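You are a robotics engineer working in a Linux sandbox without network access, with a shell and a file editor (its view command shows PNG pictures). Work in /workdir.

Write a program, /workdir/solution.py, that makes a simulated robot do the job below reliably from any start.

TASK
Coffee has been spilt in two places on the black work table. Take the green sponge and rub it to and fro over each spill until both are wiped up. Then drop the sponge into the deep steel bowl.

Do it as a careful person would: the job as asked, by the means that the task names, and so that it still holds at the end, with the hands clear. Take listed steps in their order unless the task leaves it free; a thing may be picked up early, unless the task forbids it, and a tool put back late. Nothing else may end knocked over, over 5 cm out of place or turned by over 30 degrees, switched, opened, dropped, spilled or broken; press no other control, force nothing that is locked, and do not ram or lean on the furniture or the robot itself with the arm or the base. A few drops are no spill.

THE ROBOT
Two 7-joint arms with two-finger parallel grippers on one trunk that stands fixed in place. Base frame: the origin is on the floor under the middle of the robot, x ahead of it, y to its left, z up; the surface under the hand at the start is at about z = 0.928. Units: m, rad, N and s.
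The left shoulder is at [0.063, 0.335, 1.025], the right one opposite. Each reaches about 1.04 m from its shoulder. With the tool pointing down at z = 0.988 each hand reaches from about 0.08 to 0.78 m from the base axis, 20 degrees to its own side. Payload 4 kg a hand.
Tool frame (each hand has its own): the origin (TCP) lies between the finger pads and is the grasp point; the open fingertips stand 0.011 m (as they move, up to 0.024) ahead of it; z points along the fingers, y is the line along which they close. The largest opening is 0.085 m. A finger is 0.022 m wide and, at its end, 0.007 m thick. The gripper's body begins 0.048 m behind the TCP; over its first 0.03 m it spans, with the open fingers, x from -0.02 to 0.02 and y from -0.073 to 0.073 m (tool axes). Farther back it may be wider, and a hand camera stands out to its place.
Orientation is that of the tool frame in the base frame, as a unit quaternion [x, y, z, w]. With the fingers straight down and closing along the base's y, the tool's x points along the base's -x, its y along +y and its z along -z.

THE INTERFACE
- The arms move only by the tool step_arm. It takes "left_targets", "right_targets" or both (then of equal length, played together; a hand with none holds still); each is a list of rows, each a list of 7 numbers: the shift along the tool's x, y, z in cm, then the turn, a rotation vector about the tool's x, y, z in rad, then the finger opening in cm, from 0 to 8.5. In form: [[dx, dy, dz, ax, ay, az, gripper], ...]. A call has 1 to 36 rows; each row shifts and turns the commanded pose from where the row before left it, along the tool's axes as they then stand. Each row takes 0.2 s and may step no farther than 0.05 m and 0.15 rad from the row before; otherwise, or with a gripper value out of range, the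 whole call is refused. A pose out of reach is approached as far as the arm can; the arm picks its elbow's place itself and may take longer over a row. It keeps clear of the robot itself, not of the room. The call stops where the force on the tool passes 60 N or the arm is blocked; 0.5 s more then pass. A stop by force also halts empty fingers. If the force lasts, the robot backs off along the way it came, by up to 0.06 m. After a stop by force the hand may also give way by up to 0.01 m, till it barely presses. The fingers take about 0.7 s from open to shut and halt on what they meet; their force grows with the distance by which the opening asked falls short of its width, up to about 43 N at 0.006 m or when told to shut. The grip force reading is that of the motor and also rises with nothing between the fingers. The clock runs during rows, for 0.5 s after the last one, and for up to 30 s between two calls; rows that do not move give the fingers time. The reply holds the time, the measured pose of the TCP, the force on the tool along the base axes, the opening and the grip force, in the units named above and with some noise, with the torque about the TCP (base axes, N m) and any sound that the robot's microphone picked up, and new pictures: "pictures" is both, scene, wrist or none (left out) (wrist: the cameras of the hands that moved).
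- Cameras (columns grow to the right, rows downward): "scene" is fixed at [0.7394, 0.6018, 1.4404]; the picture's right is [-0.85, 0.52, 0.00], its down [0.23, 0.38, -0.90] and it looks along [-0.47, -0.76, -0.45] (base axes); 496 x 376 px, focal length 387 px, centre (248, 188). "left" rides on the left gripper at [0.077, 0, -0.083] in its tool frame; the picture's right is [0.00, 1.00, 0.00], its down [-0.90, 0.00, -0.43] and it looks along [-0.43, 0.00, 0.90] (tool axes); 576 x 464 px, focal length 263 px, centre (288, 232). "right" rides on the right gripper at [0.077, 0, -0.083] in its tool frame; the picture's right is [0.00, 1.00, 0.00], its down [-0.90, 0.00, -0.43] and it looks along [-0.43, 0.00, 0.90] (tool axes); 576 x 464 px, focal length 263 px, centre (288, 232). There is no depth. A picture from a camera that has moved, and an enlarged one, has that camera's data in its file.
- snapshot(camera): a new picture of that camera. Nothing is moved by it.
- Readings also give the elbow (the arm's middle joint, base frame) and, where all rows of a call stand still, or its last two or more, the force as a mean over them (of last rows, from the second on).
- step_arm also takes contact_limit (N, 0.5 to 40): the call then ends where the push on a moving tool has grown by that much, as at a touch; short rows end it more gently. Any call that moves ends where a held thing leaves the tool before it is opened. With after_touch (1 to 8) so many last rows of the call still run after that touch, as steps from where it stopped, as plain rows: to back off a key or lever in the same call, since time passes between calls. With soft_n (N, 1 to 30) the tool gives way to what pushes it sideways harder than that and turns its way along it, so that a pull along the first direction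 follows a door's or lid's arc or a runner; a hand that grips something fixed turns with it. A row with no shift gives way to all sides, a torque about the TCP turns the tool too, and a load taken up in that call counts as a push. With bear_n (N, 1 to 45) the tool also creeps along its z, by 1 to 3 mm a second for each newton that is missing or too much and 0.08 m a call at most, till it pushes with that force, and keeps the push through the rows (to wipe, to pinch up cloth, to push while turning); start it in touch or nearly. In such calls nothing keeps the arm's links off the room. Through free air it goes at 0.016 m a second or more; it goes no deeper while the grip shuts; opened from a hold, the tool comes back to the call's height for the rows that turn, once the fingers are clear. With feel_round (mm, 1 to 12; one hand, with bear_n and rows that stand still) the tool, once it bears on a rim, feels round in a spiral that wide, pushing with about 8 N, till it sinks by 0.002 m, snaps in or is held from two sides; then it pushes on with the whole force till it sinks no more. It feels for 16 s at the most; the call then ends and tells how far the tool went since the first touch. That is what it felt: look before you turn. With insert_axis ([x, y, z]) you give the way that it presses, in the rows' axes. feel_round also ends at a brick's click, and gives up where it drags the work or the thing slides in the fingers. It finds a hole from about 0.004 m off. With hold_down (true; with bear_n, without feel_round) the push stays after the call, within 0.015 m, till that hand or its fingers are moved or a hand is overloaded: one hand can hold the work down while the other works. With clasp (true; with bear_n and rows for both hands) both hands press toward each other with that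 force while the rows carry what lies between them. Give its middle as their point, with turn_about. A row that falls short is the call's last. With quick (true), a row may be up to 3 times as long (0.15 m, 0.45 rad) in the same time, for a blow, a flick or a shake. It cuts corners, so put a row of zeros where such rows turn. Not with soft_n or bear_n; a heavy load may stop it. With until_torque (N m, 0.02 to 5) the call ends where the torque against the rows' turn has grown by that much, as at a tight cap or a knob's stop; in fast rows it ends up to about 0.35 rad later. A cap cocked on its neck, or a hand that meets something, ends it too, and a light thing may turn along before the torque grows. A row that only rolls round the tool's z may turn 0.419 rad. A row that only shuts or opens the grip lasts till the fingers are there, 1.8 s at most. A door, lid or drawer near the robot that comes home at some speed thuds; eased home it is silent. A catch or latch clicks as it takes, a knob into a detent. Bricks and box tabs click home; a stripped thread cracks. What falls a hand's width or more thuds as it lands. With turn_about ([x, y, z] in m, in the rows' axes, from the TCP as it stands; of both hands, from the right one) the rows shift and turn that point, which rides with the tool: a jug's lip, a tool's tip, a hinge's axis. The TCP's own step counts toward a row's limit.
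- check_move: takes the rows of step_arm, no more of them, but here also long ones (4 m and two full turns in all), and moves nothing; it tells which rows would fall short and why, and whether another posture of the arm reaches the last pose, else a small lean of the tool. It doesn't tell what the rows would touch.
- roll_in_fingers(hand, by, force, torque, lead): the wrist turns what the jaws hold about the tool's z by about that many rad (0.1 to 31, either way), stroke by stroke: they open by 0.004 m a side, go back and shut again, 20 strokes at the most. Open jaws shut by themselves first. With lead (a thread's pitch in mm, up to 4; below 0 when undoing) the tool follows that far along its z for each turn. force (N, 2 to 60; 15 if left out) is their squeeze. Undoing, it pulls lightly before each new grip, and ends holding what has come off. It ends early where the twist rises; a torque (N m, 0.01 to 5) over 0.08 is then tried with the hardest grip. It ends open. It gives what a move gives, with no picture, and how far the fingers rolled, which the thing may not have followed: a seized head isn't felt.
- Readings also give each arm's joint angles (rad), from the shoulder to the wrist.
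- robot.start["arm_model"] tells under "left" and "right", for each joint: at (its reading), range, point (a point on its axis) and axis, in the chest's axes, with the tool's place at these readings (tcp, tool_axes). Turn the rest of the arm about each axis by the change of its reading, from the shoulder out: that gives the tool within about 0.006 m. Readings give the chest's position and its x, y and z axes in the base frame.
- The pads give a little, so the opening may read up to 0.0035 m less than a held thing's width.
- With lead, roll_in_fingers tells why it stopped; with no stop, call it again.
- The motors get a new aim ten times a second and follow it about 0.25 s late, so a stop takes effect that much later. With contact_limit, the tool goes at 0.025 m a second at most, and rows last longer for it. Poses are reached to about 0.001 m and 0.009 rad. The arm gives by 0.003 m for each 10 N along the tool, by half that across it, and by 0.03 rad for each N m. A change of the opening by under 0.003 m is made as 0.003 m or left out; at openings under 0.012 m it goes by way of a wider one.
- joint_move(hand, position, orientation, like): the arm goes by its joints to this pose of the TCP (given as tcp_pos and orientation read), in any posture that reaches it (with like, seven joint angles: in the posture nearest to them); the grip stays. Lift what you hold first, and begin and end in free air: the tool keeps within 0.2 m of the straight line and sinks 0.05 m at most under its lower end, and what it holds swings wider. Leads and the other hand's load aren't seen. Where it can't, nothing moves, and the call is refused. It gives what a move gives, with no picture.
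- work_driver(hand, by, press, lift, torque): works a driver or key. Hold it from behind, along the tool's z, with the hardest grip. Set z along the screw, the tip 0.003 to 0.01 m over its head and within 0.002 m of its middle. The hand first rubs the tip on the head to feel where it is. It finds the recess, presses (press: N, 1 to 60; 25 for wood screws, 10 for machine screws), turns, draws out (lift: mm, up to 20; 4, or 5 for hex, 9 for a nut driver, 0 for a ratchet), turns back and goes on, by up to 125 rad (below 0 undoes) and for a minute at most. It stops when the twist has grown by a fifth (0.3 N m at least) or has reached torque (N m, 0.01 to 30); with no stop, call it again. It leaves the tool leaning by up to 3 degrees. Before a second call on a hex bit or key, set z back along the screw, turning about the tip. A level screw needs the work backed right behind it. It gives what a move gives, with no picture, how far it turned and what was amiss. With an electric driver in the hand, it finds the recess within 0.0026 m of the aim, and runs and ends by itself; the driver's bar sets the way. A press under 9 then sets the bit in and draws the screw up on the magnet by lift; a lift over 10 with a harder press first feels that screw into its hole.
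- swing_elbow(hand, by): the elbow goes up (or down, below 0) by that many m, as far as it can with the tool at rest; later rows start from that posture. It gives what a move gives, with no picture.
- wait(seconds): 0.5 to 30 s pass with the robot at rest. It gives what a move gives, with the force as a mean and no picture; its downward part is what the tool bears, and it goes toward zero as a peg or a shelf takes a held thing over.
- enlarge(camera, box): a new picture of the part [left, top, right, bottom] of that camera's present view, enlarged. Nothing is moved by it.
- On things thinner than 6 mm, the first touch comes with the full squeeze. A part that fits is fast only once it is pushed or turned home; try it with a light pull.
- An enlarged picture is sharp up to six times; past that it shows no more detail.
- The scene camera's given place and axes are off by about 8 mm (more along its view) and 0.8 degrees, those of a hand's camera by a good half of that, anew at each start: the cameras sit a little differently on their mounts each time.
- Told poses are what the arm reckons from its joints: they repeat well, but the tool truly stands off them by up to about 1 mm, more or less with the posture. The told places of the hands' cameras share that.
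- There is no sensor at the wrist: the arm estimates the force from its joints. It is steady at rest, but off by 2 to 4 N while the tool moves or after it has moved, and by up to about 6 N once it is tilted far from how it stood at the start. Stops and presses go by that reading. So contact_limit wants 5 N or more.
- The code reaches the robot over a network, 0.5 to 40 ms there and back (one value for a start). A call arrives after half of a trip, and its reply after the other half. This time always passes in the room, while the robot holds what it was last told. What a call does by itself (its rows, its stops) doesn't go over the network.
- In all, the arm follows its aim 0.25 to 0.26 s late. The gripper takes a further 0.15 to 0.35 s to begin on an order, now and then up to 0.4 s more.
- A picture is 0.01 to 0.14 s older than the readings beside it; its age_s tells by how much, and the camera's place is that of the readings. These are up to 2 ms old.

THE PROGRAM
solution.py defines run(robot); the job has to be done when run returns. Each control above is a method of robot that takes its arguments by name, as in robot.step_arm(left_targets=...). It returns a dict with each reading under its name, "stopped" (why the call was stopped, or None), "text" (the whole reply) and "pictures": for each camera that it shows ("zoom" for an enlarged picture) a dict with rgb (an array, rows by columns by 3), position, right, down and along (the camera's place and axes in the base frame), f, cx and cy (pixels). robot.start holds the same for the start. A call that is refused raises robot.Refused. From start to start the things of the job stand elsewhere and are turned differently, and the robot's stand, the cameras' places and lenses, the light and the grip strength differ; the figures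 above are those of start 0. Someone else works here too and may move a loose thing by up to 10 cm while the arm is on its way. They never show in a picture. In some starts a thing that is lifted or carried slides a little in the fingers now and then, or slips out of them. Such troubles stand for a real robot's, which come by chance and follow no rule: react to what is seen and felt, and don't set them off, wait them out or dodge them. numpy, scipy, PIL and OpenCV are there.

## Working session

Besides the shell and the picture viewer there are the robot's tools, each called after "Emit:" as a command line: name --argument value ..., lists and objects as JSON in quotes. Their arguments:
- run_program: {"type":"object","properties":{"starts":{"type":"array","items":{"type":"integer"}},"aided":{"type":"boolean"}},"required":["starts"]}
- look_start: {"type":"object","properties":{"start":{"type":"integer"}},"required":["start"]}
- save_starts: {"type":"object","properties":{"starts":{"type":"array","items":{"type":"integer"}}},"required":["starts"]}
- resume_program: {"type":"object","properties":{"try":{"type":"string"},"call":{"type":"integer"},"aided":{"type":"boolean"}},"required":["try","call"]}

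Start 0 reads:
clock: 0.0
left_tcp_pos: [0.3531, 0.1288, 1.2527]
left_orientation: [0.001, 1.0, 0.0, 0.0]
left_ft_force: [0.0, 0.0, 0.0]
left_wrist_torque: [0.0, 0.0, 0.0]
left_grip_width: 0.0851
left_grasp_force: 0.0
left_joint angles: [0.574, 0.157, -0.03, 1.014, 0.005, 1.97, 2.541]
left_elbow: [0.1178, 0.2989, 1.4398]
right_tcp_pos: [0.3449, -0.1498, 1.2197]
right_orientation: [0.0, 1.0, 0.0, 0.0]
right_ft_force: [0.0, 0.0, 0.0]
right_wrist_torque: [0.0, 0.0, 0.0]
right_grip_width: 0.0851
right_grasp_force: 0.0
right_joint angles: [0.555, 0.082, -0.007, 1.215, 0.0, 1.845, 2.581]
right_elbow: [0.0921, -0.3159, 1.4439]
chest position: [0.0, -0.0, 1.0248]
chest axes: [[1.0, -0.0002, 0.0], [0.0002, 1.0, 0.0], [0.0, 0.0, 1.0]]
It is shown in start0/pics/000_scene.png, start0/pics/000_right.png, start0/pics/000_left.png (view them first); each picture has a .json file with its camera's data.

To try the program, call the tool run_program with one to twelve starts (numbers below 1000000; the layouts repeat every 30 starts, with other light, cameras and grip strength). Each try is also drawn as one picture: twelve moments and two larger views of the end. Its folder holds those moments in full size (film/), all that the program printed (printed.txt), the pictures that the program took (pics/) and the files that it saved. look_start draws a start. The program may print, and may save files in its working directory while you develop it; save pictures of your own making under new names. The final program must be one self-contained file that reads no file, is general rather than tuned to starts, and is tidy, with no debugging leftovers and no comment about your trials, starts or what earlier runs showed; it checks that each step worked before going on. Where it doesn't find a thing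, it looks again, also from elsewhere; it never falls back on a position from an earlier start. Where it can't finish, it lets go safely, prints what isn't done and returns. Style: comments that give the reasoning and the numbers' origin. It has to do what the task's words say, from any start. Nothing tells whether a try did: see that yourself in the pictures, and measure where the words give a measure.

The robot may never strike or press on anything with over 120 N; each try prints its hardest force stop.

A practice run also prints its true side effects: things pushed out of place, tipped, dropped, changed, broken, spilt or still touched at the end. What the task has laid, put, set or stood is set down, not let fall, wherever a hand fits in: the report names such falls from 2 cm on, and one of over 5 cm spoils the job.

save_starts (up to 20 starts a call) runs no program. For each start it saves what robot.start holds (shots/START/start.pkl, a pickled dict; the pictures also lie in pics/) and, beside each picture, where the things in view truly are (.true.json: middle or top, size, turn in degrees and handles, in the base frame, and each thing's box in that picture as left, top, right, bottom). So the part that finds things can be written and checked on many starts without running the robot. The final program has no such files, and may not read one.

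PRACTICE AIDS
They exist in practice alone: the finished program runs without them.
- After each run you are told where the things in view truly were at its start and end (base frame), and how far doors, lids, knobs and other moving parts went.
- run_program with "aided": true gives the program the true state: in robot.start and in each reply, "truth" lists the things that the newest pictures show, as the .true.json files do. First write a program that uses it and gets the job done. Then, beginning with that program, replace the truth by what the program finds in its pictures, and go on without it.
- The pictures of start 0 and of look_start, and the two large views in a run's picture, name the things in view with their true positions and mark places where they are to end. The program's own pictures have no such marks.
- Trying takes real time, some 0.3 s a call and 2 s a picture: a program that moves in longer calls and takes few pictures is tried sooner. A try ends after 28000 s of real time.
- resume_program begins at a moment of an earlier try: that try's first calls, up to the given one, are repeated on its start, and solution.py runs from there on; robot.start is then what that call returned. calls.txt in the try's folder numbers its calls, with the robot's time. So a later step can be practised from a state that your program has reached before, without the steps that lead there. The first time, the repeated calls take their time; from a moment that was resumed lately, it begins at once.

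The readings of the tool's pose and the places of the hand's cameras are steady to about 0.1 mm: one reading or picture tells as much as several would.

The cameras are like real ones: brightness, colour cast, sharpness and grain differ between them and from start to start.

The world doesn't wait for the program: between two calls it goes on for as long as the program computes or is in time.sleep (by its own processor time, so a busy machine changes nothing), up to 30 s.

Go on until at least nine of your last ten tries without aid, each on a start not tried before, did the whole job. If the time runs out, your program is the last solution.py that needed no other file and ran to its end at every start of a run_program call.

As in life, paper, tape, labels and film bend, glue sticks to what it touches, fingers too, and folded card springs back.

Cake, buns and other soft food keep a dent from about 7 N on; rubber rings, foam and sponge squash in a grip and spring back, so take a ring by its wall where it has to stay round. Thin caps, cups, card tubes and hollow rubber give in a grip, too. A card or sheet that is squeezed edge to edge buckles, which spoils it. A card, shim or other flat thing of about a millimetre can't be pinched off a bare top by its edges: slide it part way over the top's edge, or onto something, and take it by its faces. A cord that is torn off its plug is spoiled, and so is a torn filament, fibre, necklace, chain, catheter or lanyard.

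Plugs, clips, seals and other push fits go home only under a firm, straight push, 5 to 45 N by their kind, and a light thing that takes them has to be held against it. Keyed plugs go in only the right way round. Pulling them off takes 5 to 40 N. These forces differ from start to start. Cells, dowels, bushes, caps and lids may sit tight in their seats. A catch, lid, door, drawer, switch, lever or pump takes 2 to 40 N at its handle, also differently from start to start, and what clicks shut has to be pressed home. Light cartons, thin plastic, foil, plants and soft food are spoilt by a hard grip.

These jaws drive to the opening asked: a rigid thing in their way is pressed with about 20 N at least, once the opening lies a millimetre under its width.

```bash
cd /workdir && ls -laR . | head -50 && cat start0/pics/*.json && nproc && free -g && python3 -c "import cv2, numpy, scipy; print(cv2.__version__, numpy.__version__, scipy.__version__)"
```

```text
.:
total 16
drwxr-xr-x  4 agent agent 4096 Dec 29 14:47 .
drwxr-xr-x 22 root  root  4096 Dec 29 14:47 ..
drwxr-xr-x  2 agent agent 4096 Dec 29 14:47 pics
drwxr-xr-x  3 agent agent 4096 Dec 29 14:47 start0

./pics:
total 8
drwxr-xr-x 2 agent agent 4096 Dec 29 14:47 .
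drwxr-xr-x 4 agent agent 4096 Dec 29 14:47 ..

./start0:
total 12
drwxr-xr-x 3 agent agent 4096 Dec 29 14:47 .
drwxr-xr-x 4 agent agent 4096 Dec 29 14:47 ..
drwxr-xr-x 2 agent agent 4096 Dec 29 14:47 pics

./start0/pics:
total 1172
drwxr-xr-x 2 agent agent   4096 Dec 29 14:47 .
drwxr-xr-x 3 agent agent   4096 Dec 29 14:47 ..
-rw-r--r-- 1 agent agent    193 Jan  1  1970 000_left.json
-rw-r--r-- 1 agent agent 366049 Jan  1  1970 000_left.png
-rw-r--r-- 1 agent agent    196 Jan  1  1970 000_right.json
-rw-r--r-- 1 agent agent 480590 Jan  1  1970 000_right.png
-rw-r--r-- 1 agent agent    198 Jan  1  1970 000_scene.json
-rw-r--r-- 1 agent agent 325759 Jan  1  1970 000_scene.png
{"position": [0.2759, 0.1295, 1.3363], "right": [0.0002, 1.0, 0.0008], "down": [0.9025, -0.0005, 0.4306], "along": [0.4306, 0.0006, -0.9025], "f": 262.8, "cx": 288.0, "cy": 232.0, "age_s": 0.1}{"position": [0.2674, -0.1495, 1.3021], "right": [-0.0016, 1.0, 0.0007], "down": [0.9024, 0.0012, 0.4309], "along": [0.4309, 0.0013, -0.9024], "f": 262.8, "cx": 288.0, "cy": 232.0, "age_s": 0.099}{"position": [0.7394, 0.6018, 1.4404], "right": [-0.8515, 0.5244, 0.0], "down": [0.2335, 0.3791, -0.8954], "along": [-0.4695, -0.7624, -0.4453], "f": 386.6, "cx": 248.0, "cy": 188.0, "age_s": 0.108}2
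               total        used        free      shared  buff/cache   available
Mem:               3           0           3           0           0           3
Swap:              0           0           0
4.12.0 2.3.5 1.16.1
```

View /workdir/start0/pics/000_scene.png

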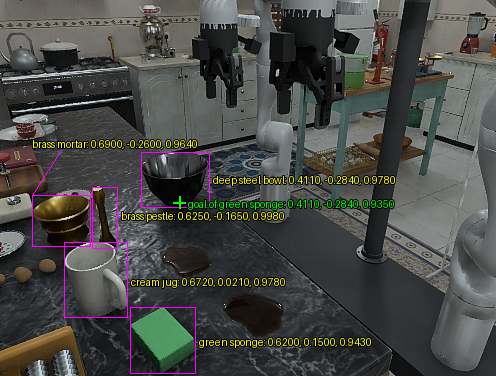

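View /workdir/start0/pics/000_right.png

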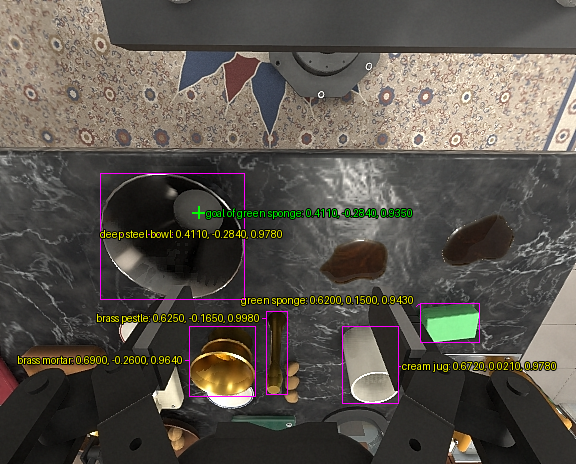

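View /workdir/start0/pics/000_left.png

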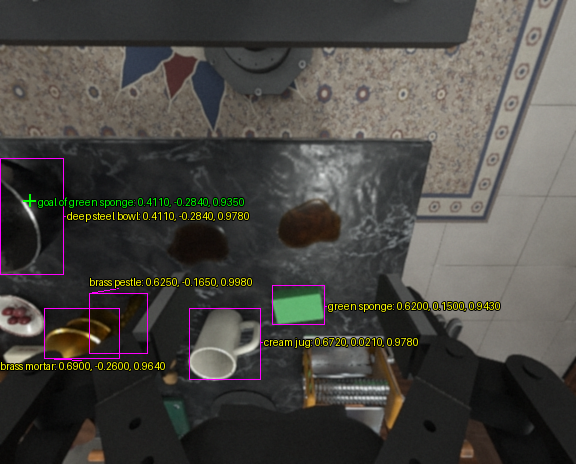

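Emit:
save_starts --starts '[0,1,2,3,4,5,6,7,8,9,10,11,12,13,14,15,16,17,18,19]'

```text
shots/0: start.pkl, pics/000_scene.true.json, pics/000_right.true.json, pics/000_left.true.json
shots/1: start.pkl, pics/000_scene.true.json, pics/000_right.true.json, pics/000_left.true.json
shots/2: start.pkl, pics/000_scene.true.json, pics/000_right.true.json, pics/000_left.true.json
shots/3: start.pkl, pics/000_scene.true.json, pics/000_right.true.json, pics/000_left.true.json
shots/4: start.pkl, pics/000_scene.true.json, pics/000_right.true.json, pics/000_left.true.json
shots/5: start.pkl, pics/000_scene.true.json, pics/000_right.true.json, pics/000_left.true.json
shots/6: start.pkl, pics/000_scene.true.json, pics/000_right.true.json, pics/000_left.true.json
shots/7: start.pkl, pics/000_scene.true.json, pics/000_right.true.json, pics/000_left.true.json
shots/8: start.pkl, pics/000_scene.true.json, pics/000_right.true.json, pics/000_left.true.json
shots/9: start.pkl, pics/000_scene.true.json, pics/000_right.true.json, pics/000_left.true.json
shots/10: start.pkl, pics/000_scene.true.json, pics/000_right.true.json, pics/000_left.true.json
shots/11: start.pkl, pics/000_scene.true.json, pics/000_right.true.json, pics/000_left.true.json
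shots/12: start.pkl, pics/000_scene.true.json, pics/000_right.true.json, pics/000_left.true.json
shots/13: start.pkl, pics/000_scene.true.json, pics/000_right.true.json, pics/000_left.true.json
shots/14: start.pkl, pics/000_scene.true.json, pics/000_right.true.json, pics/000_left.true.json
shots/15: start.pkl, pics/000_scene.true.json, pics/000_right.true.json, pics/000_left.true.json
shots/16: start.pkl, pics/000_scene.true.json, pics/000_right.true.json, pics/000_left.true.json
shots/17: start.pkl, pics/000_scene.true.json, pics/000_right.true.json, pics/000_left.true.json
shots/18: start.pkl, pics/000_scene.true.json, pics/000_right.true.json, pics/000_left.true.json
shots/19: start.pkl, pics/000_scene.true.json, pics/000_right.true.json, pics/000_left.true.json
```

```bash
cd /workdir && ls shots/0 shots/0/pics && cat shots/0/pics/000_scene.true.json && echo && python3 -c "
import pickle
d=pickle.load(open('shots/0/start.pkl','rb'))
for k,v in d.items():
    if k=='pictures':
        for c,p in v.items(): print(c,{a:(b if a!='rgb' else (b.shape,b.dtype)) for a,b in p.items()})
    else: print(k,':',v)
"
```

```text
shots/0:
pics
start.pkl

shots/0/pics:
000_left.json
000_left.png
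000_left.true.json
000_right.json
000_right.png
000_right.true.json
000_scene.json
000_scene.png
000_scene.true.json
{"time_s": 0.0, "things": [{"name": "green sponge", "centre": [0.62, 0.15, 0.943], "corners": [[0.656, 0.112, 0.944], [0.641, 0.198, 0.944], [0.584, 0.188, 0.944], [0.599, 0.102, 0.944]], "top_z": 0.958, "box": [130, 307, 195, 373]}, {"name": "deep steel bowl", "centre": [0.411, -0.284, 0.978], "size": [0.17, 0.17, 0.101], "yaw": -51.0, "tilt": 0, "foot_top_z": [0.928, 1.029], "box": [141, 152, 209, 207]}, {"name": "brass pestle", "centre": [0.625, -0.165, 0.998], "size": [0.038, 0.038, 0.14], "yaw": -90.0, "tilt": 0, "foot_top_z": [0.928, 1.068], "box": [92, 187, 117, 248]}, {"name": "cream jug", "centre": [0.672, 0.021, 0.978], "size": [0.126, 0.08, 0.1], "yaw": 110.0, "tilt": 0, "foot_top_z": [0.928, 1.028], "handles": [[0.653, 0.073, 0.985]], "box": [64, 242, 127, 317]}, {"name": "brass mortar", "centre": [0.69, -0.26, 0.964], "size": [0.116, 0.11, 0.072], "yaw": -90.0, "tilt": 0, "foot_top_z": [0.928, 1.0], "box": [32, 195, 90, 246]}]}
stopped : None
text : clock: 0.0
left_tcp_pos: [0.3531, 0.1288, 1.2527]
left_orientation: [0.001, 1.0, 0.0, 0.0]
left_ft_force: [0.0, 0.0, 0.0]
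left_wrist_torque: [0.0, 0.0, 0.0]
left_grip_width: 0.0851
left_grasp_force: 0.0
left_joint angles: [0.574, 0.157, -0.03, 1.014, 0.005, 1.97, 2.541]
left_elbow: [0.1178, 0.2989, 1.4398]
right_tcp_pos: [0.3449, -0.1498, 1.2197]
right_orientation: [0.0, 1.0, 0.0, 0.0]
right_ft_force: [0.0, 0.0, 0.0]
right_wrist_torque: [0.0, 0.0, 0.0]
right_grip_width: 0.0851
right_grasp_force: 0.0
right_joint angles: [0.555, 0.082, -0.007, 1.215, 0.0, 1.845, 2.581]
right_elbow: [0.0921, -0.3159, 1.4439]
chest position: [0.0, -0.0, 1.0248]
chest axes: [[1.0, -0.0002, 0.0], [0.0002, 1.0, 0.0], [0.0, 0.0, 1.0]]
clock : 0.0
left_tcp_pos : [0.3531, 0.1288, 1.2527]
left_orientation : [0.001, 1.0, 0.0, 0.0]
left_ft_force : [0.0, 0.0, 0.0]
left_wrist_torque : [0.0, 0.0, 0.0]
left_grip_width : 0.0851
left_grasp_force : 0.0
left_joint angles : [0.574, 0.157, -0.03, 1.014, 0.005, 1.97, 2.541]
left_elbow : [0.1178, 0.2989, 1.4398]
right_tcp_pos : [0.3449, -0.1498, 1.2197]
right_orientation : [0.0, 1.0, 0.0, 0.0]
right_ft_force : [0.0, 0.0, 0.0]
right_wrist_torque : [0.0, 0.0, 0.0]
right_grip_width : 0.0851
right_grasp_force : 0.0
right_joint angles : [0.555, 0.082, -0.007, 1.215, 0.0, 1.845, 2.581]
right_elbow : [0.0921, -0.3159, 1.4439]
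chest position : [0.0, -0.0, 1.0248]
chest axes : [[1.0, -0.0002, 0.0], [0.0002, 1.0, 0.0], [0.0, 0.0, 1.0]]
scene {'position': array([0.7394, 0.6018, 1.4404]), 'right': array([-0.8515,  0.5244,  0.    ]), 'down': array([ 0.2335,  0.3791, -0.8954]), 'along': array([-0.4695, -0.7624, -0.4453]), 'f': 386.6, 'cx': 248.0, 'cy': 188.0, 'age_s': 0.108, 'rgb': ((376, 496, 3), dtype('uint8'))}
right {'position': array([ 0.2674, -0.1495,  1.3021]), 'right': array([-1.6e-03,  1.0e+00,  7.0e-04]), 'down': array([0.9024, 0.0012, 0.4309]), 'along': array([ 0.4309,  0.0013, -0.9024]), 'f': 262.8, 'cx': 288.0, 'cy': 232.0, 'age_s': 0.099, 'rgb': ((464, 576, 3), dtype('uint8'))}
left {'position': array([0.2759, 0.1295, 1.3363]), 'right': array([2.e-04, 1.e+00, 8.e-04]), 'down': array([ 9.025e-01, -5.000e-04,  4.306e-01]), 'along': array([ 4.306e-01,  6.000e-04, -9.025e-01]), 'f': 262.8, 'cx': 288.0, 'cy': 232.0, 'age_s': 0.1, 'rgb': ((464, 576, 3), dtype('uint8'))}
arm_model : {'left': {'at': [0.57474, 0.15778, -0.03019, 1.01421, 0.00524, 1.96978, 2.54033], 'range': [[-3.05433, 3.05433], [-2.19911, 2.19911], [-3.05433, 3.05433], [0.03491, 2.53073], [-3.05433, 3.05433], [-2.04204, 2.04204], [-3.05433, 3.05433]], 'point': [[0.06, 0.33, -0.1284], [0.0629, 0.3345, 0.0], [0.0941, 0.3219, 0.2078], [0.1182, 0.2987, 0.4156], [0.2728, 0.1846, 0.4966], [0.3532, 0.1291, 0.5377], [0.3531, 0.129, 0.3702]], 'axis': [[0.0, 0.0, -1.0], [0.5437, 0.8393, 0.0], [0.1318, -0.0854, 0.9876], [0.5684, 0.8227, -0.0047], [0.7592, -0.5223, 0.3884], [0.5668, 0.8239, 0.0], [-0.0001, 0.0001, -1.0]], 'slides': [False, False, False, False, False, False, False], 'tcp': [0.353, 0.129, 0.2282], 'tool_axes': [[-1.0, 0.0013, 0.0001], [0.0013, 1.0, 0.0001], [-0.0001, 0.0001, -1.0]]}, 'right': {'at': [0.55414, 0.08238, -0.00681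, 1.21405, 0.0007, 1.84499, 2.58134], 'range': [[-3.05433, 3.05433], [-2.19911, 2.19911], [-3.05433, 3.05433], [0.03491, 2.53073], [-3.05433, 3.05433], [-2.04204, 2.04204], [-3.05433, 3.05433]], 'point': [[0.06, -0.33, -0.1284], [0.0628, -0.3346, 0.0], [0.0809, -0.3309, 0.2097], [0.0922, -0.3164, 0.4193], [0.2587, -0.2043, 0.4758], [0.345, -0.1499, 0.5045], [0.3449, -0.1497, 0.337]], 'axis': [[0.0, 0.0, 1.0], [-0.5263, 0.8503, 0.0], [-0.07, -0.0433, -0.9966], [-0.532, 0.8467, 0.0006], [-0.8151, -0.512, -0.2709], [-0.5319, 0.8468, -0.0001], [-0.0002, 0.0, 1.0]], 'slides': [False, False, False, False, False, False, False], 'tcp': [0.345, -0.1497, 0.195], 'tool_axes': [[-1.0, -0.0005, -0.0002], [-0.0005, 1.0, 0.0], [0.0002, 0.0, -1.0]]}}
```

```bash
cd /workdir && mkdir -p dev && cat > dev/montage.py <<'E'
import pickle, sys, numpy as np, cv2
def load(s): return pickle.load(open(f'/workdir/shots/{s}/start.pkl','rb'))
if __name__=='__main__':
    cam=sys.argv[1]; ss=list(map(int,sys.argv[3:]))
    ims=[]
    for s in ss:
        im=load(s)['pictures'][cam]['rgb'][:,:,::-1].copy()
        cv2.putText(im,str(s),(5,25),0,0.9,(0,255,255),2)
        ims.append(im)
    n=3 if cam!='scene' else 4
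    while len(ims)%n: ims.append(np.zeros_like(ims[0]))
    cv2.imwrite(sys.argv[2],np.vstack([np.hstack(ims[i:i+n]) for i in range(0,len(ims),n)]))
E
python3 dev/montage.py scene dev/m_scene_a.png 0 1 2 3 4 5 6 7 8 9 10 11; python3 dev/montage.py scene dev/m_scene_b.png 12 13 14 15 16 17 18 19
python3 - <<'E'
import json
for s in range(20):
    seen={}
    for c in ['scene','left','right']:
        d=json.load(open(f'/workdir/shots/{s}/pics/000_{c}.true.json'))
        if s==0 and c=='scene': print(type(d))
        items=d if isinstance(d,list) else d.get('things',d)
        print(s,c,str(items)[:100]) if s==0 else None
E
```

```text
<class 'dict'>
0 scene [{'name': 'green sponge', 'centre': [0.62, 0.15, 0.943], 'corners': [[0.656, 0.112, 0.944], [0.641, 
0 left [{'name': 'green sponge', 'centre': [0.62, 0.15, 0.943], 'corners': [[0.656, 0.112, 0.944], [0.641, 
0 right [{'name': 'green sponge', 'centre': [0.62, 0.15, 0.943], 'corners': [[0.656, 0.112, 0.944], [0.641, 
```

View /workdir/dev/m_scene_a.png

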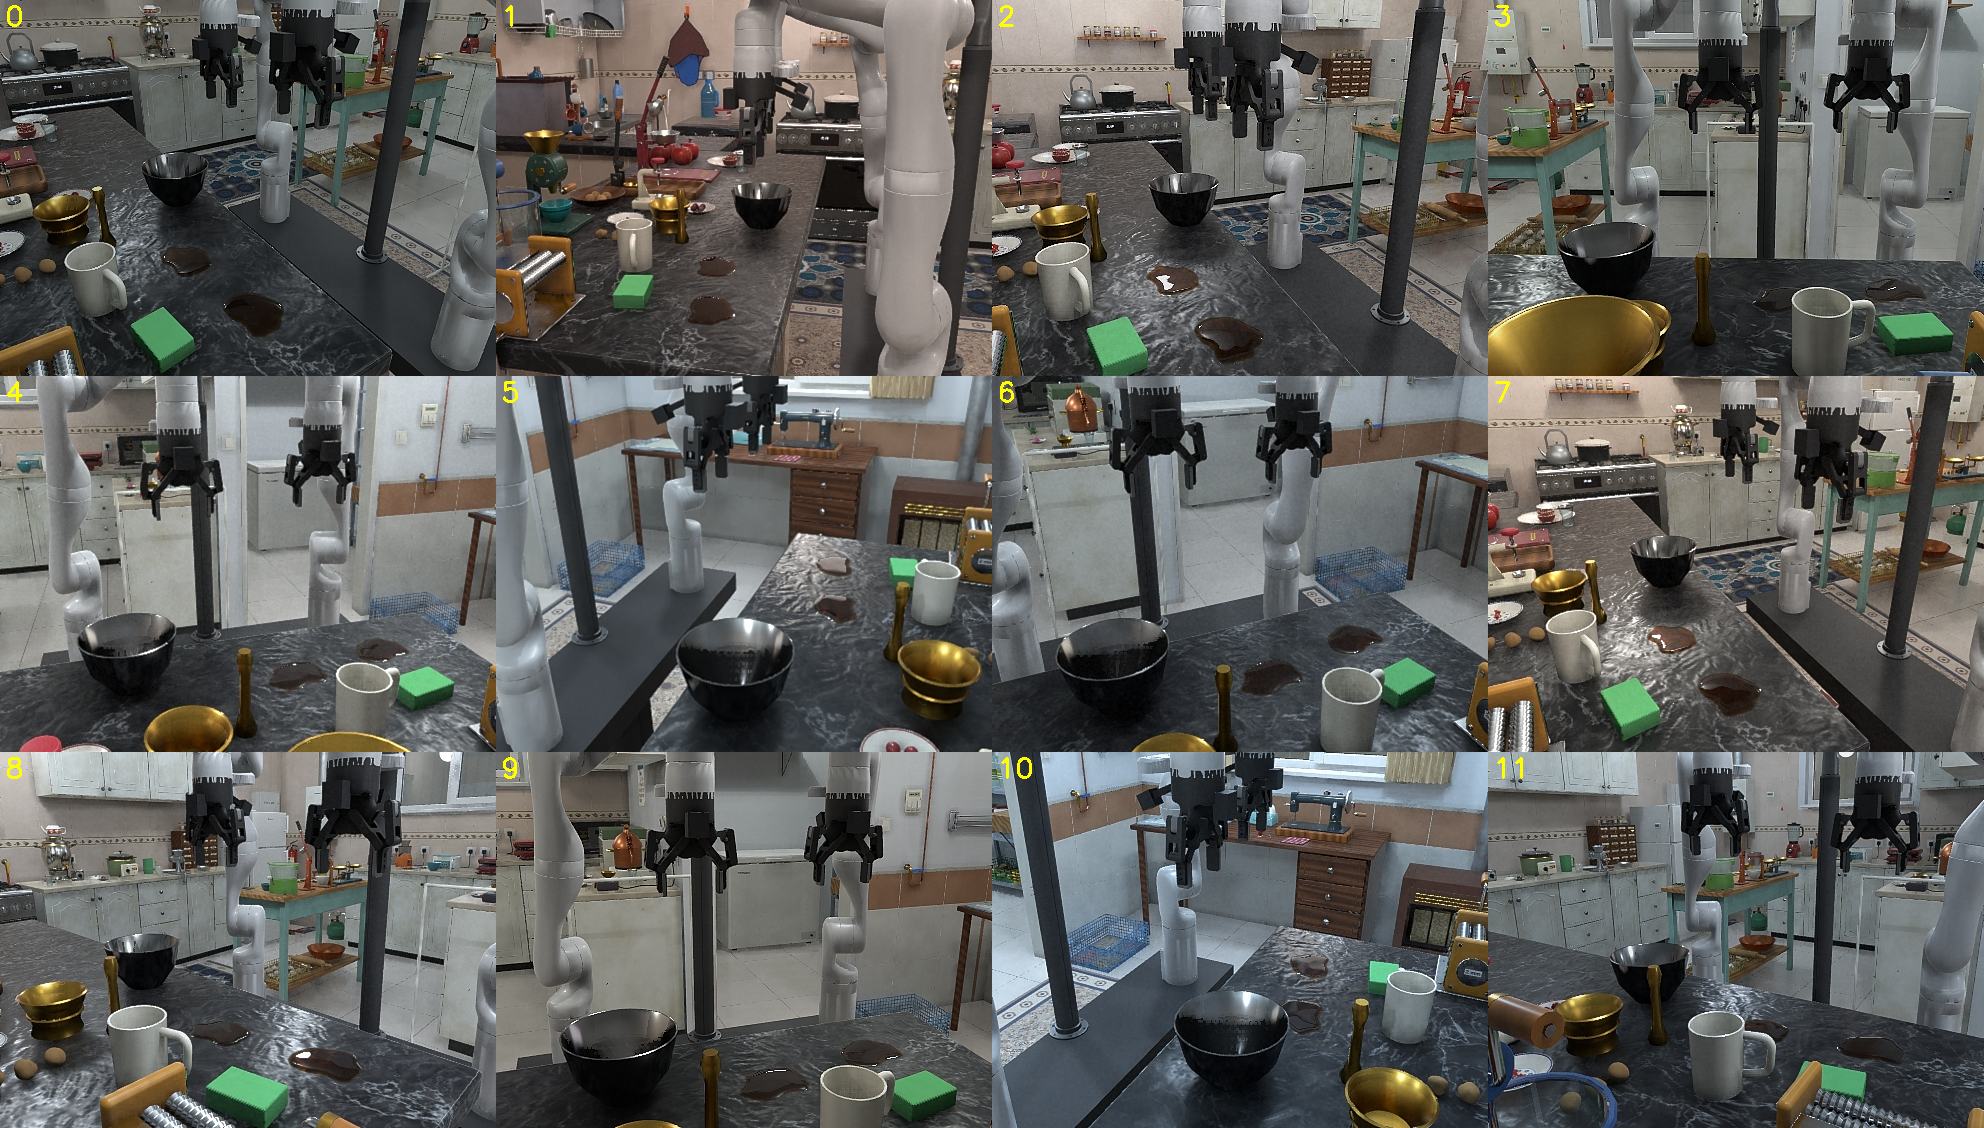

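```bash
cd /workdir && python3 - <<'E'
import json,pickle
for s in range(20):
    seen={}
    for c in ['scene','left','right']:
        d=json.load(open(f'/workdir/shots/{s}/pics/000_{c}.true.json'))
        for t in d['things']: seen[t['name']]=t
    st=pickle.load(open(f'shots/{s}/start.pkl','rb'))
    print('==',s,st['left_tcp_pos'],st['right_tcp_pos'],st['pictures']['scene']['position'],st['pictures']['left']['f'],st['pictures']['right']['f'], st['chest position'])
    for n,t in seen.items():
        if 'corners' in t:
            import numpy as np
            c=np.array(t['corners']); e=c[1]-c[0]; e2=c[2]-c[1]
            print('   ',n,t['centre'],t['top_z'],round(np.linalg.norm(e),3),round(np.linalg.norm(e2),3),round(np.degrees(np.arctan2(e[1],e[0]))))
        else: print('   ',n,t['centre'],t['size'],t['foot_top_z'])
E
```

```text
== 0 [0.3531, 0.1288, 1.2527] [0.3449, -0.1498, 1.2197] [0.7394 0.6018 1.4404] 262.8 262.8 [0.0, -0.0, 1.0248]
    green sponge [0.62, 0.15, 0.943] 0.958 0.087 0.058 100
    deep steel bowl [0.411, -0.284, 0.978] [0.17, 0.17, 0.101] [0.928, 1.029]
    brass pestle [0.625, -0.165, 0.998] [0.038, 0.038, 0.14] [0.928, 1.068]
    cream jug [0.672, 0.021, 0.978] [0.126, 0.08, 0.1] [0.928, 1.028]
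    brass mortar [0.69, -0.26, 0.964] [0.116, 0.11, 0.072] [0.928, 1.0]
== 1 [0.3374, 0.168, 1.2199] [0.361, -0.1045, 1.22] [0.1685 1.071  1.41  ] 262.8 262.8 [-0.0001, 0.0001, 1.0247]
    green sponge [0.57, 0.2, 0.943] 0.958 0.087 0.058 100
    deep steel bowl [0.398, -0.285, 0.978] [0.17, 0.17, 0.101] [0.928, 1.029]
    brass pestle [0.575, -0.115, 0.998] [0.038, 0.038, 0.14] [0.928, 1.068]
    cream jug [0.622, 0.071, 0.978] [0.126, 0.08, 0.1] [0.928, 1.028]
    brass mortar [0.64, -0.21, 0.964] [0.116, 0.11, 0.072] [0.928, 1.0]
    dried lime [0.696, -0.087, 0.942] [0.03, 0.028, 0.028] [0.928, 0.956]
    sour cherry [0.593, -0.372, 0.942] [0.019, 0.019, 0.02] [0.932, 0.952]Traceback (most recent call last):
  File "<stdin>", line 14, in <module>
KeyError: 'size'
```

```bash
cd /workdir && python3 - <<'E'
import json,pickle
import numpy as np
for s in range(20):
    seen={}
    for c in ['scene','left','right']:
        d=json.load(open(f'/workdir/shots/{s}/pics/000_{c}.true.json'))
        for t in d['things']: seen[t['name']]=t
    st=pickle.load(open(f'shots/{s}/start.pkl','rb'))
    print('==',s,st['left_tcp_pos'],st['right_tcp_pos'],st['pictures']['scene']['position'],st['pictures']['scene']['f'],st['pictures']['left']['f'], st['chest position'][2])
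    o=[]
    for n,t in seen.items():
        if 'corners' in t:
            c=np.array(t['corners']); e=c[1]-c[0]; e2=c[2]-c[1]
            o.append(f"{n} {t['centre']} {t['top_z']} {np.linalg.norm(e):.3f} {np.linalg.norm(e2):.3f} {np.degrees(np.arctan2(e[1],e[0])):.0f}")
        elif n in('deep steel bowl',): o.append(f"bowl {t['centre']} {t['size']}")
        elif n in('cream jug','brass pestle'): o.append(f"{n[6:]} {t['centre'][:2]}")
    print('   ',' | '.join(o), '| others:', [n for n in seen if n not in('deep steel bowl','cream jug','brass pestle','green sponge','brass mortar')])
E
python3 dev/montage.py left dev/m_left_a.png 0 1 2 3 4 5 6 7 8;python3 dev/montage.py right dev/m_right_a.png 0 1 2 3 4 5 6 7 8
```

```text
== 0 [0.3531, 0.1288, 1.2527] [0.3449, -0.1498, 1.2197] [0.7394 0.6018 1.4404] 386.6 262.8 1.0248
    green sponge [0.62, 0.15, 0.943] 0.958 0.087 0.058 100 | bowl [0.411, -0.284, 0.978] [0.17, 0.17, 0.101] | pestle [0.625, -0.165] | jug [0.672, 0.021] | others: []
== 1 [0.3374, 0.168, 1.2199] [0.361, -0.1045, 1.22] [0.1685 1.071  1.41  ] 516.5 262.8 1.0247
    green sponge [0.57, 0.2, 0.943] 0.958 0.087 0.058 100 | bowl [0.398, -0.285, 0.978] [0.17, 0.17, 0.101] | pestle [0.575, -0.115] | jug [0.622, 0.071] | others: ['dried lime', 'sour cherry', 'front noodle roll']
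== 2 [0.357, 0.1183, 1.2198] [0.3463, -0.1469, 1.2197] [0.5899 0.6739 1.3353] 421.1 262.8 1.0249
    green sponge [0.57, 0.15, 0.943] 0.958 0.087 0.058 100 | bowl [0.356, -0.301, 0.978] [0.17, 0.17, 0.101] | pestle [0.575, -0.165] | jug [0.622, 0.021] | others: ['front noodle roll', 'dried lime', 'back noodle roll', 'sour cherry']
== 3 [0.3411, 0.1578, 1.2198] [0.363, -0.1011, 1.2201] [ 1.1905 -0.0459  1.3435] 465.3 262.8 1.0248
    green sponge [0.57, 0.2, 0.943] 0.958 0.087 0.058 100 | bowl [0.42, -0.301, 0.978] [0.17, 0.17, 0.101] | pestle [0.575, -0.115] | jug [0.622, 0.071] | others: ['dried lime', 'sour cherry', 'front noodle roll']
== 4 [0.3314, 0.1769, 1.2195] [0.3607, -0.1063, 1.2198] [ 1.1989 -0.2247  1.4063] 469.0 262.8 1.0249
    green sponge [0.62, 0.25, 0.943] 0.958 0.087 0.058 100 | bowl [0.437, -0.226, 0.978] [0.17, 0.17, 0.101] | pestle [0.625, -0.065] | jug [0.672, 0.121] | others: ['sour cherry']
== 5 [0.3431, 0.155, 1.2198] [0.3527, -0.1325, 1.22] [ 0.6829 -0.8895  1.4477] 508.3 262.8 1.0247
    green sponge [0.67, 0.2, 0.943] 0.958 0.087 0.058 100 | bowl [0.462, -0.317, 0.978] [0.17, 0.17, 0.101] | pestle [0.675, -0.115] | others: []
== 6 [0.3131, 0.2087, 1.2199] [0.3704, -0.0618, 1.2466] [ 1.1339 -0.2693  1.4762] 516.5 262.8 1.0249
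    green sponge [0.62, 0.25, 0.943] 0.958 0.087 0.058 100 | bowl [0.452, -0.176, 0.978] [0.17, 0.17, 0.101] | pestle [0.625, -0.065] | jug [0.672, 0.121] | others: []
== 7 [0.3412, 0.1582, 1.2197] [0.3376, -0.1666, 1.2195] [0.7252 0.6497 1.3781] 403.5 262.8 1.0248
    green sponge [0.67, 0.15, 0.943] 0.958 0.087 0.058 100 | bowl [0.484, -0.303, 0.978] [0.17, 0.17, 0.101] | pestle [0.675, -0.165] | others: []
== 8 [0.3442, 0.1505, 1.2198] [0.3488, -0.1425, 1.2195] [0.9162 0.4967 1.2756] 428.5 262.8 1.0249
    green sponge [0.57, 0.15, 0.943] 0.958 0.087 0.058 100 | bowl [0.398, -0.343, 0.978] [0.17, 0.17, 0.101] | pestle [0.575, -0.165] | jug [0.622, 0.021] | others: ['front noodle roll', 'dried lime', 'back noodle roll']
== 9 [0.3384, 0.1644, 1.2199] [0.3556, -0.1205, 1.2195] [ 1.1747 -0.3113  1.3596] 516.5 262.8 1.0248
    green sponge [0.62, 0.15, 0.943] 0.958 0.087 0.058 100 | bowl [0.449, -0.256, 0.978] [0.17, 0.17, 0.101] | pestle [0.625, -0.165] | jug [0.672, 0.021] | others: []
== 10 [0.3277, 0.1852, 1.2199] [0.3617, -0.1032, 1.2195] [ 0.7068 -0.7415  1.4469] 500.5 262.8 1.0246
    green sponge [0.62, 0.2, 0.943] 0.958 0.087 0.058 100 | bowl [0.452, -0.18, 0.978] [0.17, 0.17, 0.101] | pestle [0.625, -0.115] | jug [0.672, 0.071] | others: []
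== 11 [0.3063, 0.2175, 1.2203] [0.3684, -0.0751, 1.2466] [1.0705 0.4078 1.3003] 431.5 262.8 1.0249
    green sponge [0.57, 0.25, 0.943] 0.958 0.087 0.058 100 | bowl [0.429, -0.211, 0.978] [0.17, 0.17, 0.101] | pestle [0.575, -0.065] | jug [0.622, 0.121] | others: ['sour cherry', 'dried lime']
== 12 [0.3077, 0.2168, 1.2196] [0.3738, -0.0486, 1.2193] [0.4851 0.7874 1.3822] 431.9 262.8 1.0248
    green sponge [0.62, 0.25, 0.943] 0.958 0.087 0.058 100 | bowl [0.411, -0.226, 0.978] [0.17, 0.17, 0.101] | pestle [0.625, -0.065] | jug [0.672, 0.122] | others: []
== 13 [0.3482, 0.1426, 1.2444] [0.3443, -0.1516, 1.2194] [0.8053 0.6184 1.4136] 384.0 262.8 1.0249
    green sponge [0.62, 0.2, 0.943] 0.958 0.087 0.058 100 | bowl [0.418, -0.332, 0.978] [0.17, 0.17, 0.101] | pestle [0.625, -0.115] | jug [0.672, 0.071] | others: []
== 14 [0.3498, 0.1392, 1.2204] [0.359, -0.1128, 1.2196] [0.9947 0.5546 1.3213] 413.0 262.8 1.025
    green sponge [0.67, 0.2, 0.943] 0.958 0.087 0.058 100 | bowl [0.525, -0.287, 0.978] [0.17, 0.17, 0.101] | pestle [0.675, -0.115] | others: []
== 15 [0.3275, 0.1835, 1.2194] [0.3675, -0.0798, 1.2199] [0.7399 0.6232 1.4427] 388.3 262.8 1.0251
    green sponge [0.57, 0.2, 0.943] 0.958 0.087 0.058 100 | bowl [0.391, -0.214, 0.978] [0.17, 0.17, 0.101] | pestle [0.575, -0.115] | jug [0.622, 0.071] | others: ['dried lime', 'front noodle roll', 'sour cherry']
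== 16 [0.3518, 0.1339, 1.2199] [0.349, -0.1404, 1.2197] [ 0.5498 -0.8421  1.367 ] 515.9 262.8 1.0246
    green sponge [0.62, 0.15, 0.943] 0.958 0.087 0.058 100 | bowl [0.46, -0.215, 0.978] [0.17, 0.17, 0.101] | pestle [0.625, -0.165] | jug [0.672, 0.021] | others: []
== 17 [0.3493, 0.1401, 1.2197] [0.3492, -0.1399, 1.2449] [0.607  0.6766 1.4101] 383.7 262.8 1.025
    green sponge [0.57, 0.2, 0.943] 0.958 0.087 0.058 100 | bowl [0.451, -0.398, 0.978] [0.17, 0.17, 0.101] | pestle [0.575, -0.115] | jug [0.622, 0.071] | others: ['front noodle roll', 'sour cherry']
== 18 [0.3387, 0.1641, 1.2202] [0.3439, -0.1526, 1.2196] [0.9416 0.5268 1.409 ] 391.1 262.8 1.0248
    green sponge [0.62, 0.2, 0.943] 0.958 0.087 0.058 100 | bowl [0.461, -0.371, 0.978] [0.17, 0.17, 0.101] | pestle [0.625, -0.115] | jug [0.672, 0.071] | others: []
== 19 [0.3128, 0.2074, 1.2192] [0.3693, -0.0708, 1.2198] [ 1.1224 -0.3185  1.362 ] 516.5 262.8 1.0249
    green sponge [0.57, 0.2, 0.943] 0.958 0.087 0.058 100 | bowl [0.398, -0.237, 0.978] [0.17, 0.17, 0.101] | pestle [0.575, -0.115] | jug [0.622, 0.072] | others: ['dried lime', 'front noodle roll']
```

View /workdir/dev/m_left_a.png

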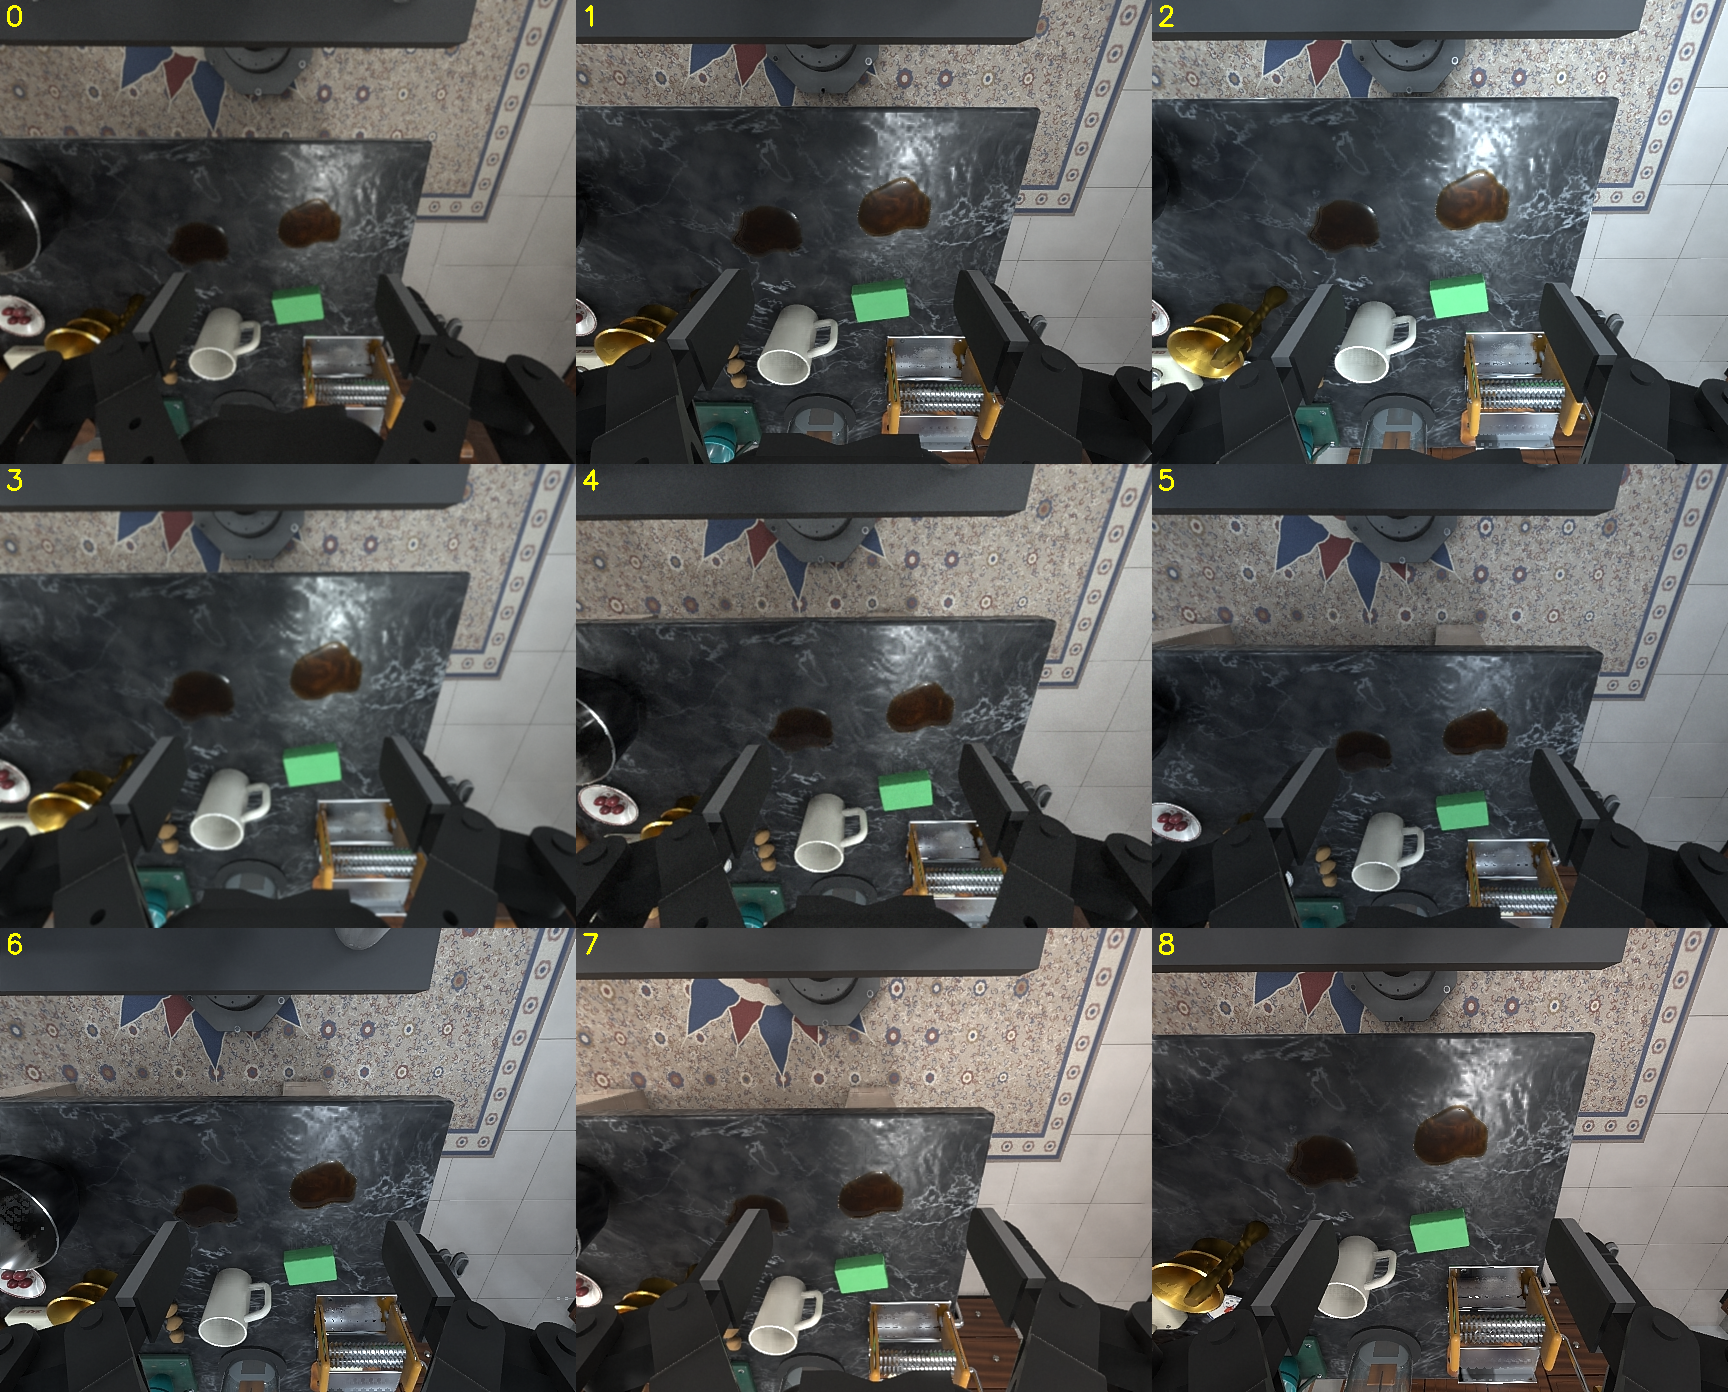

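```bash
cd /workdir && cat > dev/ortho.py <<'E'
import pickle, numpy as np, cv2, sys
def project(p,P):
    d=P-np.asarray(p['position']); z=d@np.asarray(p['along'])
    return np.stack([p['cx']+p['f']*(d@np.asarray(p['right']))/z, p['cy']+p['f']*(d@np.asarray(p['down']))/z],-1),z
def ortho(p,z,x0=.25,x1=.9,y0=-.5,y1=.45,res=.0015):
    xs=np.arange(x0,x1,res); ys=np.arange(y0,y1,res)
    X,Y=np.meshgrid(xs,ys,indexing='ij')
    uv,d=project(p,np.stack([X,Y,np.full_like(X,z)],-1))
    im=cv2.remap(p['rgb'],uv[...,0].astype('f4')-.5,uv[...,1].astype('f4')-.5,cv2.INTER_LINEAR)
    im[d<=0]=0
    return im
def grid(im,x0=.25,x1=.9,y0=-.5,y1=.45,res=.0015):
    im=im.copy()
    for x in np.arange(np.ceil(x0*10)/10,x1,.1):
        r=int((x-x0)/res); cv2.line(im,(0,r),(im.shape[1],r),(0,120,120),1); cv2.putText(im,f'{x:.1f}',(2,r-2),0,.4,(0,255,255),1)
    for y in np.arange(np.ceil(y0*10)/10,y1,.1):
        c=int((y-y0)/res); cv2.line(im,(c,0),(c,im.shape[0]),(0,120,120),1); cv2.putText(im,f'{y:.1f}',(c+2,12),0,.4,(0,255,255),1)
    return im
if __name__=='__main__':
    rows=[]
    for s in sys.argv[1:]:
        st=pickle.load(open(f'/workdir/shots/{s}/start.pkl','rb'))
        rows.append(np.hstack([grid(ortho(st['pictures'][c],.928)[:,:,::-1]) for c in('right','left','scene')]))
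    cv2.imwrite('/workdir/dev/o.png',np.vstack(rows))
E
python3 dev/ortho.py 0 16
```

```text
(no output)
```

View /workdir/dev/o.png

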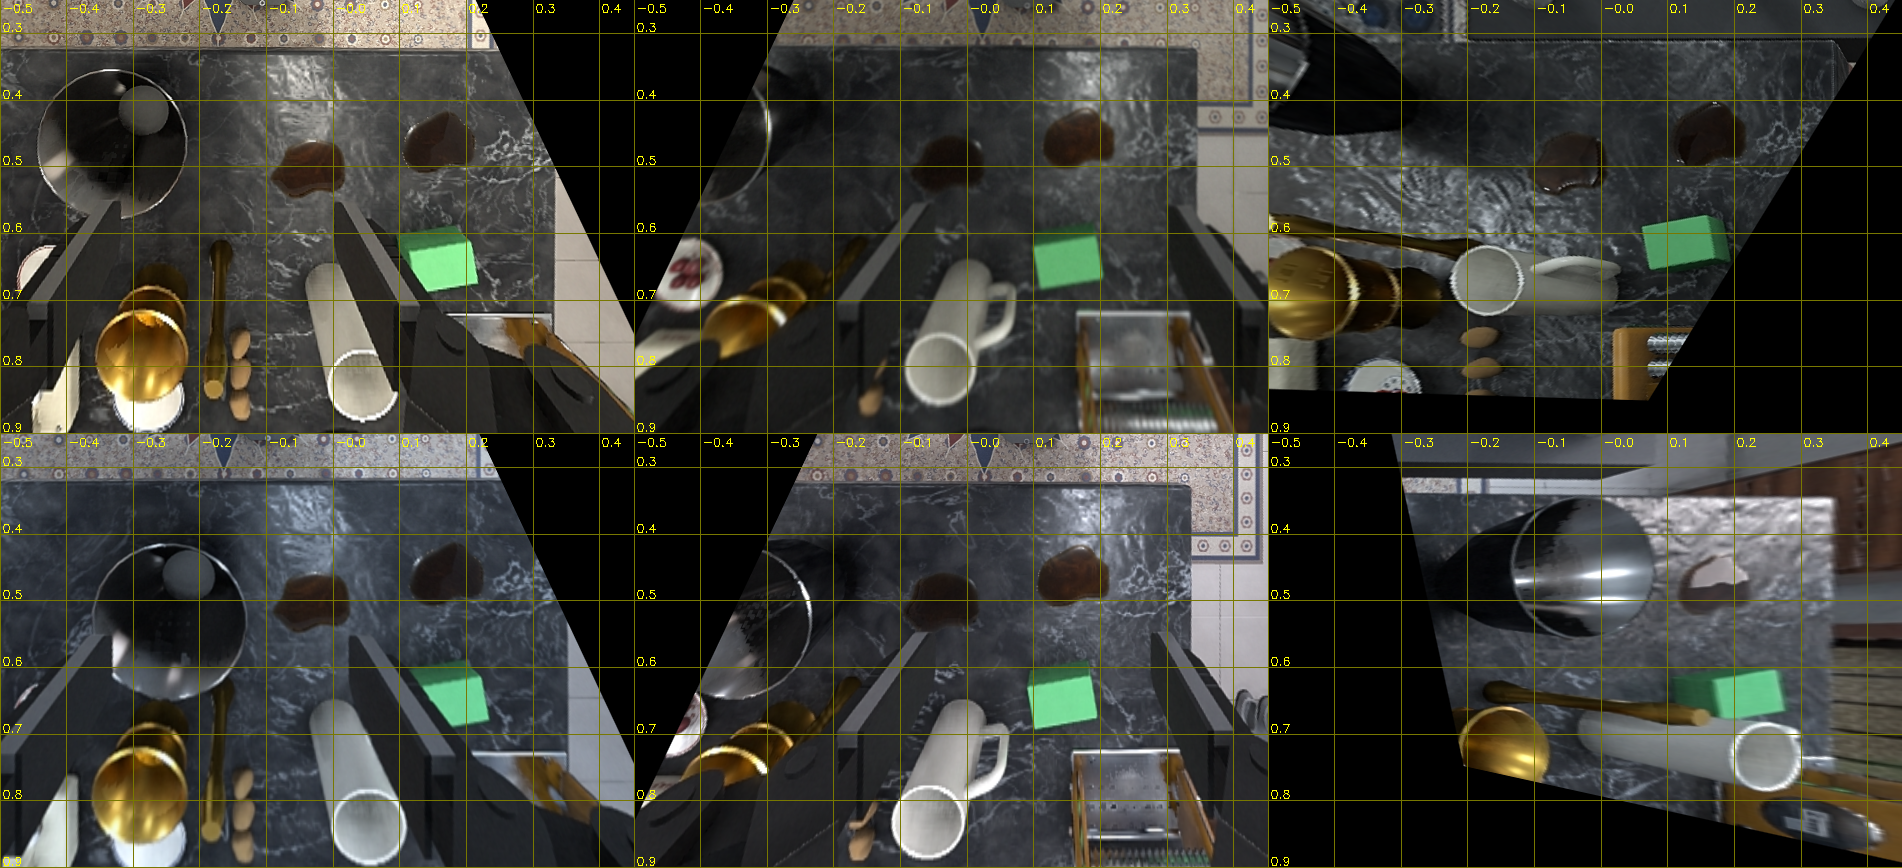

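```bash
cd /workdir && cat > dev/grip.py <<'E'
import pickle, numpy as np, cv2, sys
sys.path.insert(0,'dev')
from ortho import project
from scipy.spatial.transform import Rotation as Ro
ims=[]
for s,h in[(1,'left'),(12,'left'),(5,'right'),(16,'right'),(3,'left'),(9,'right')]:
    st=pickle.load(open(f'/workdir/shots/{s}/start.pkl','rb')); p=st['pictures']['scene']
    t=np.array(st[h+'_tcp_pos']); R=Ro.from_quat(st[h+'_orientation']).as_matrix()
    c,_=project(p,t+R@[0,0,-.06]); k=4
    M=np.array([[k,0,300-k*c[0]],[0,k,300-k*c[1]]])
    im=cv2.warpAffine(p['rgb'][:,:,::-1],M,(600,600),flags=cv2.INTER_CUBIC)
    im=(255*(im/255.)**.6).astype('u1')
    for z in np.arange(-.16,.021,.02):
        for a in np.arange(-.12,.121,.02):
            q,_=project(p,t+R@([a,0,z] if s not in(3,9) else [0,a,z])); q=M@[*(q-.5),1]
            cv2.circle(im,(int(q[0]),int(q[1])),4 if abs(a)<1e-6 and abs(z)<1e-6 else 2,(0,0,255) if a>1e-6 else (0,255,0),-1)
    ims.append(im)
cv2.imwrite('dev/o.png',np.vstack([np.hstack(ims[:3]),np.hstack(ims[3:])]))
E
python3 dev/grip.py
```

```text
(no output)
```

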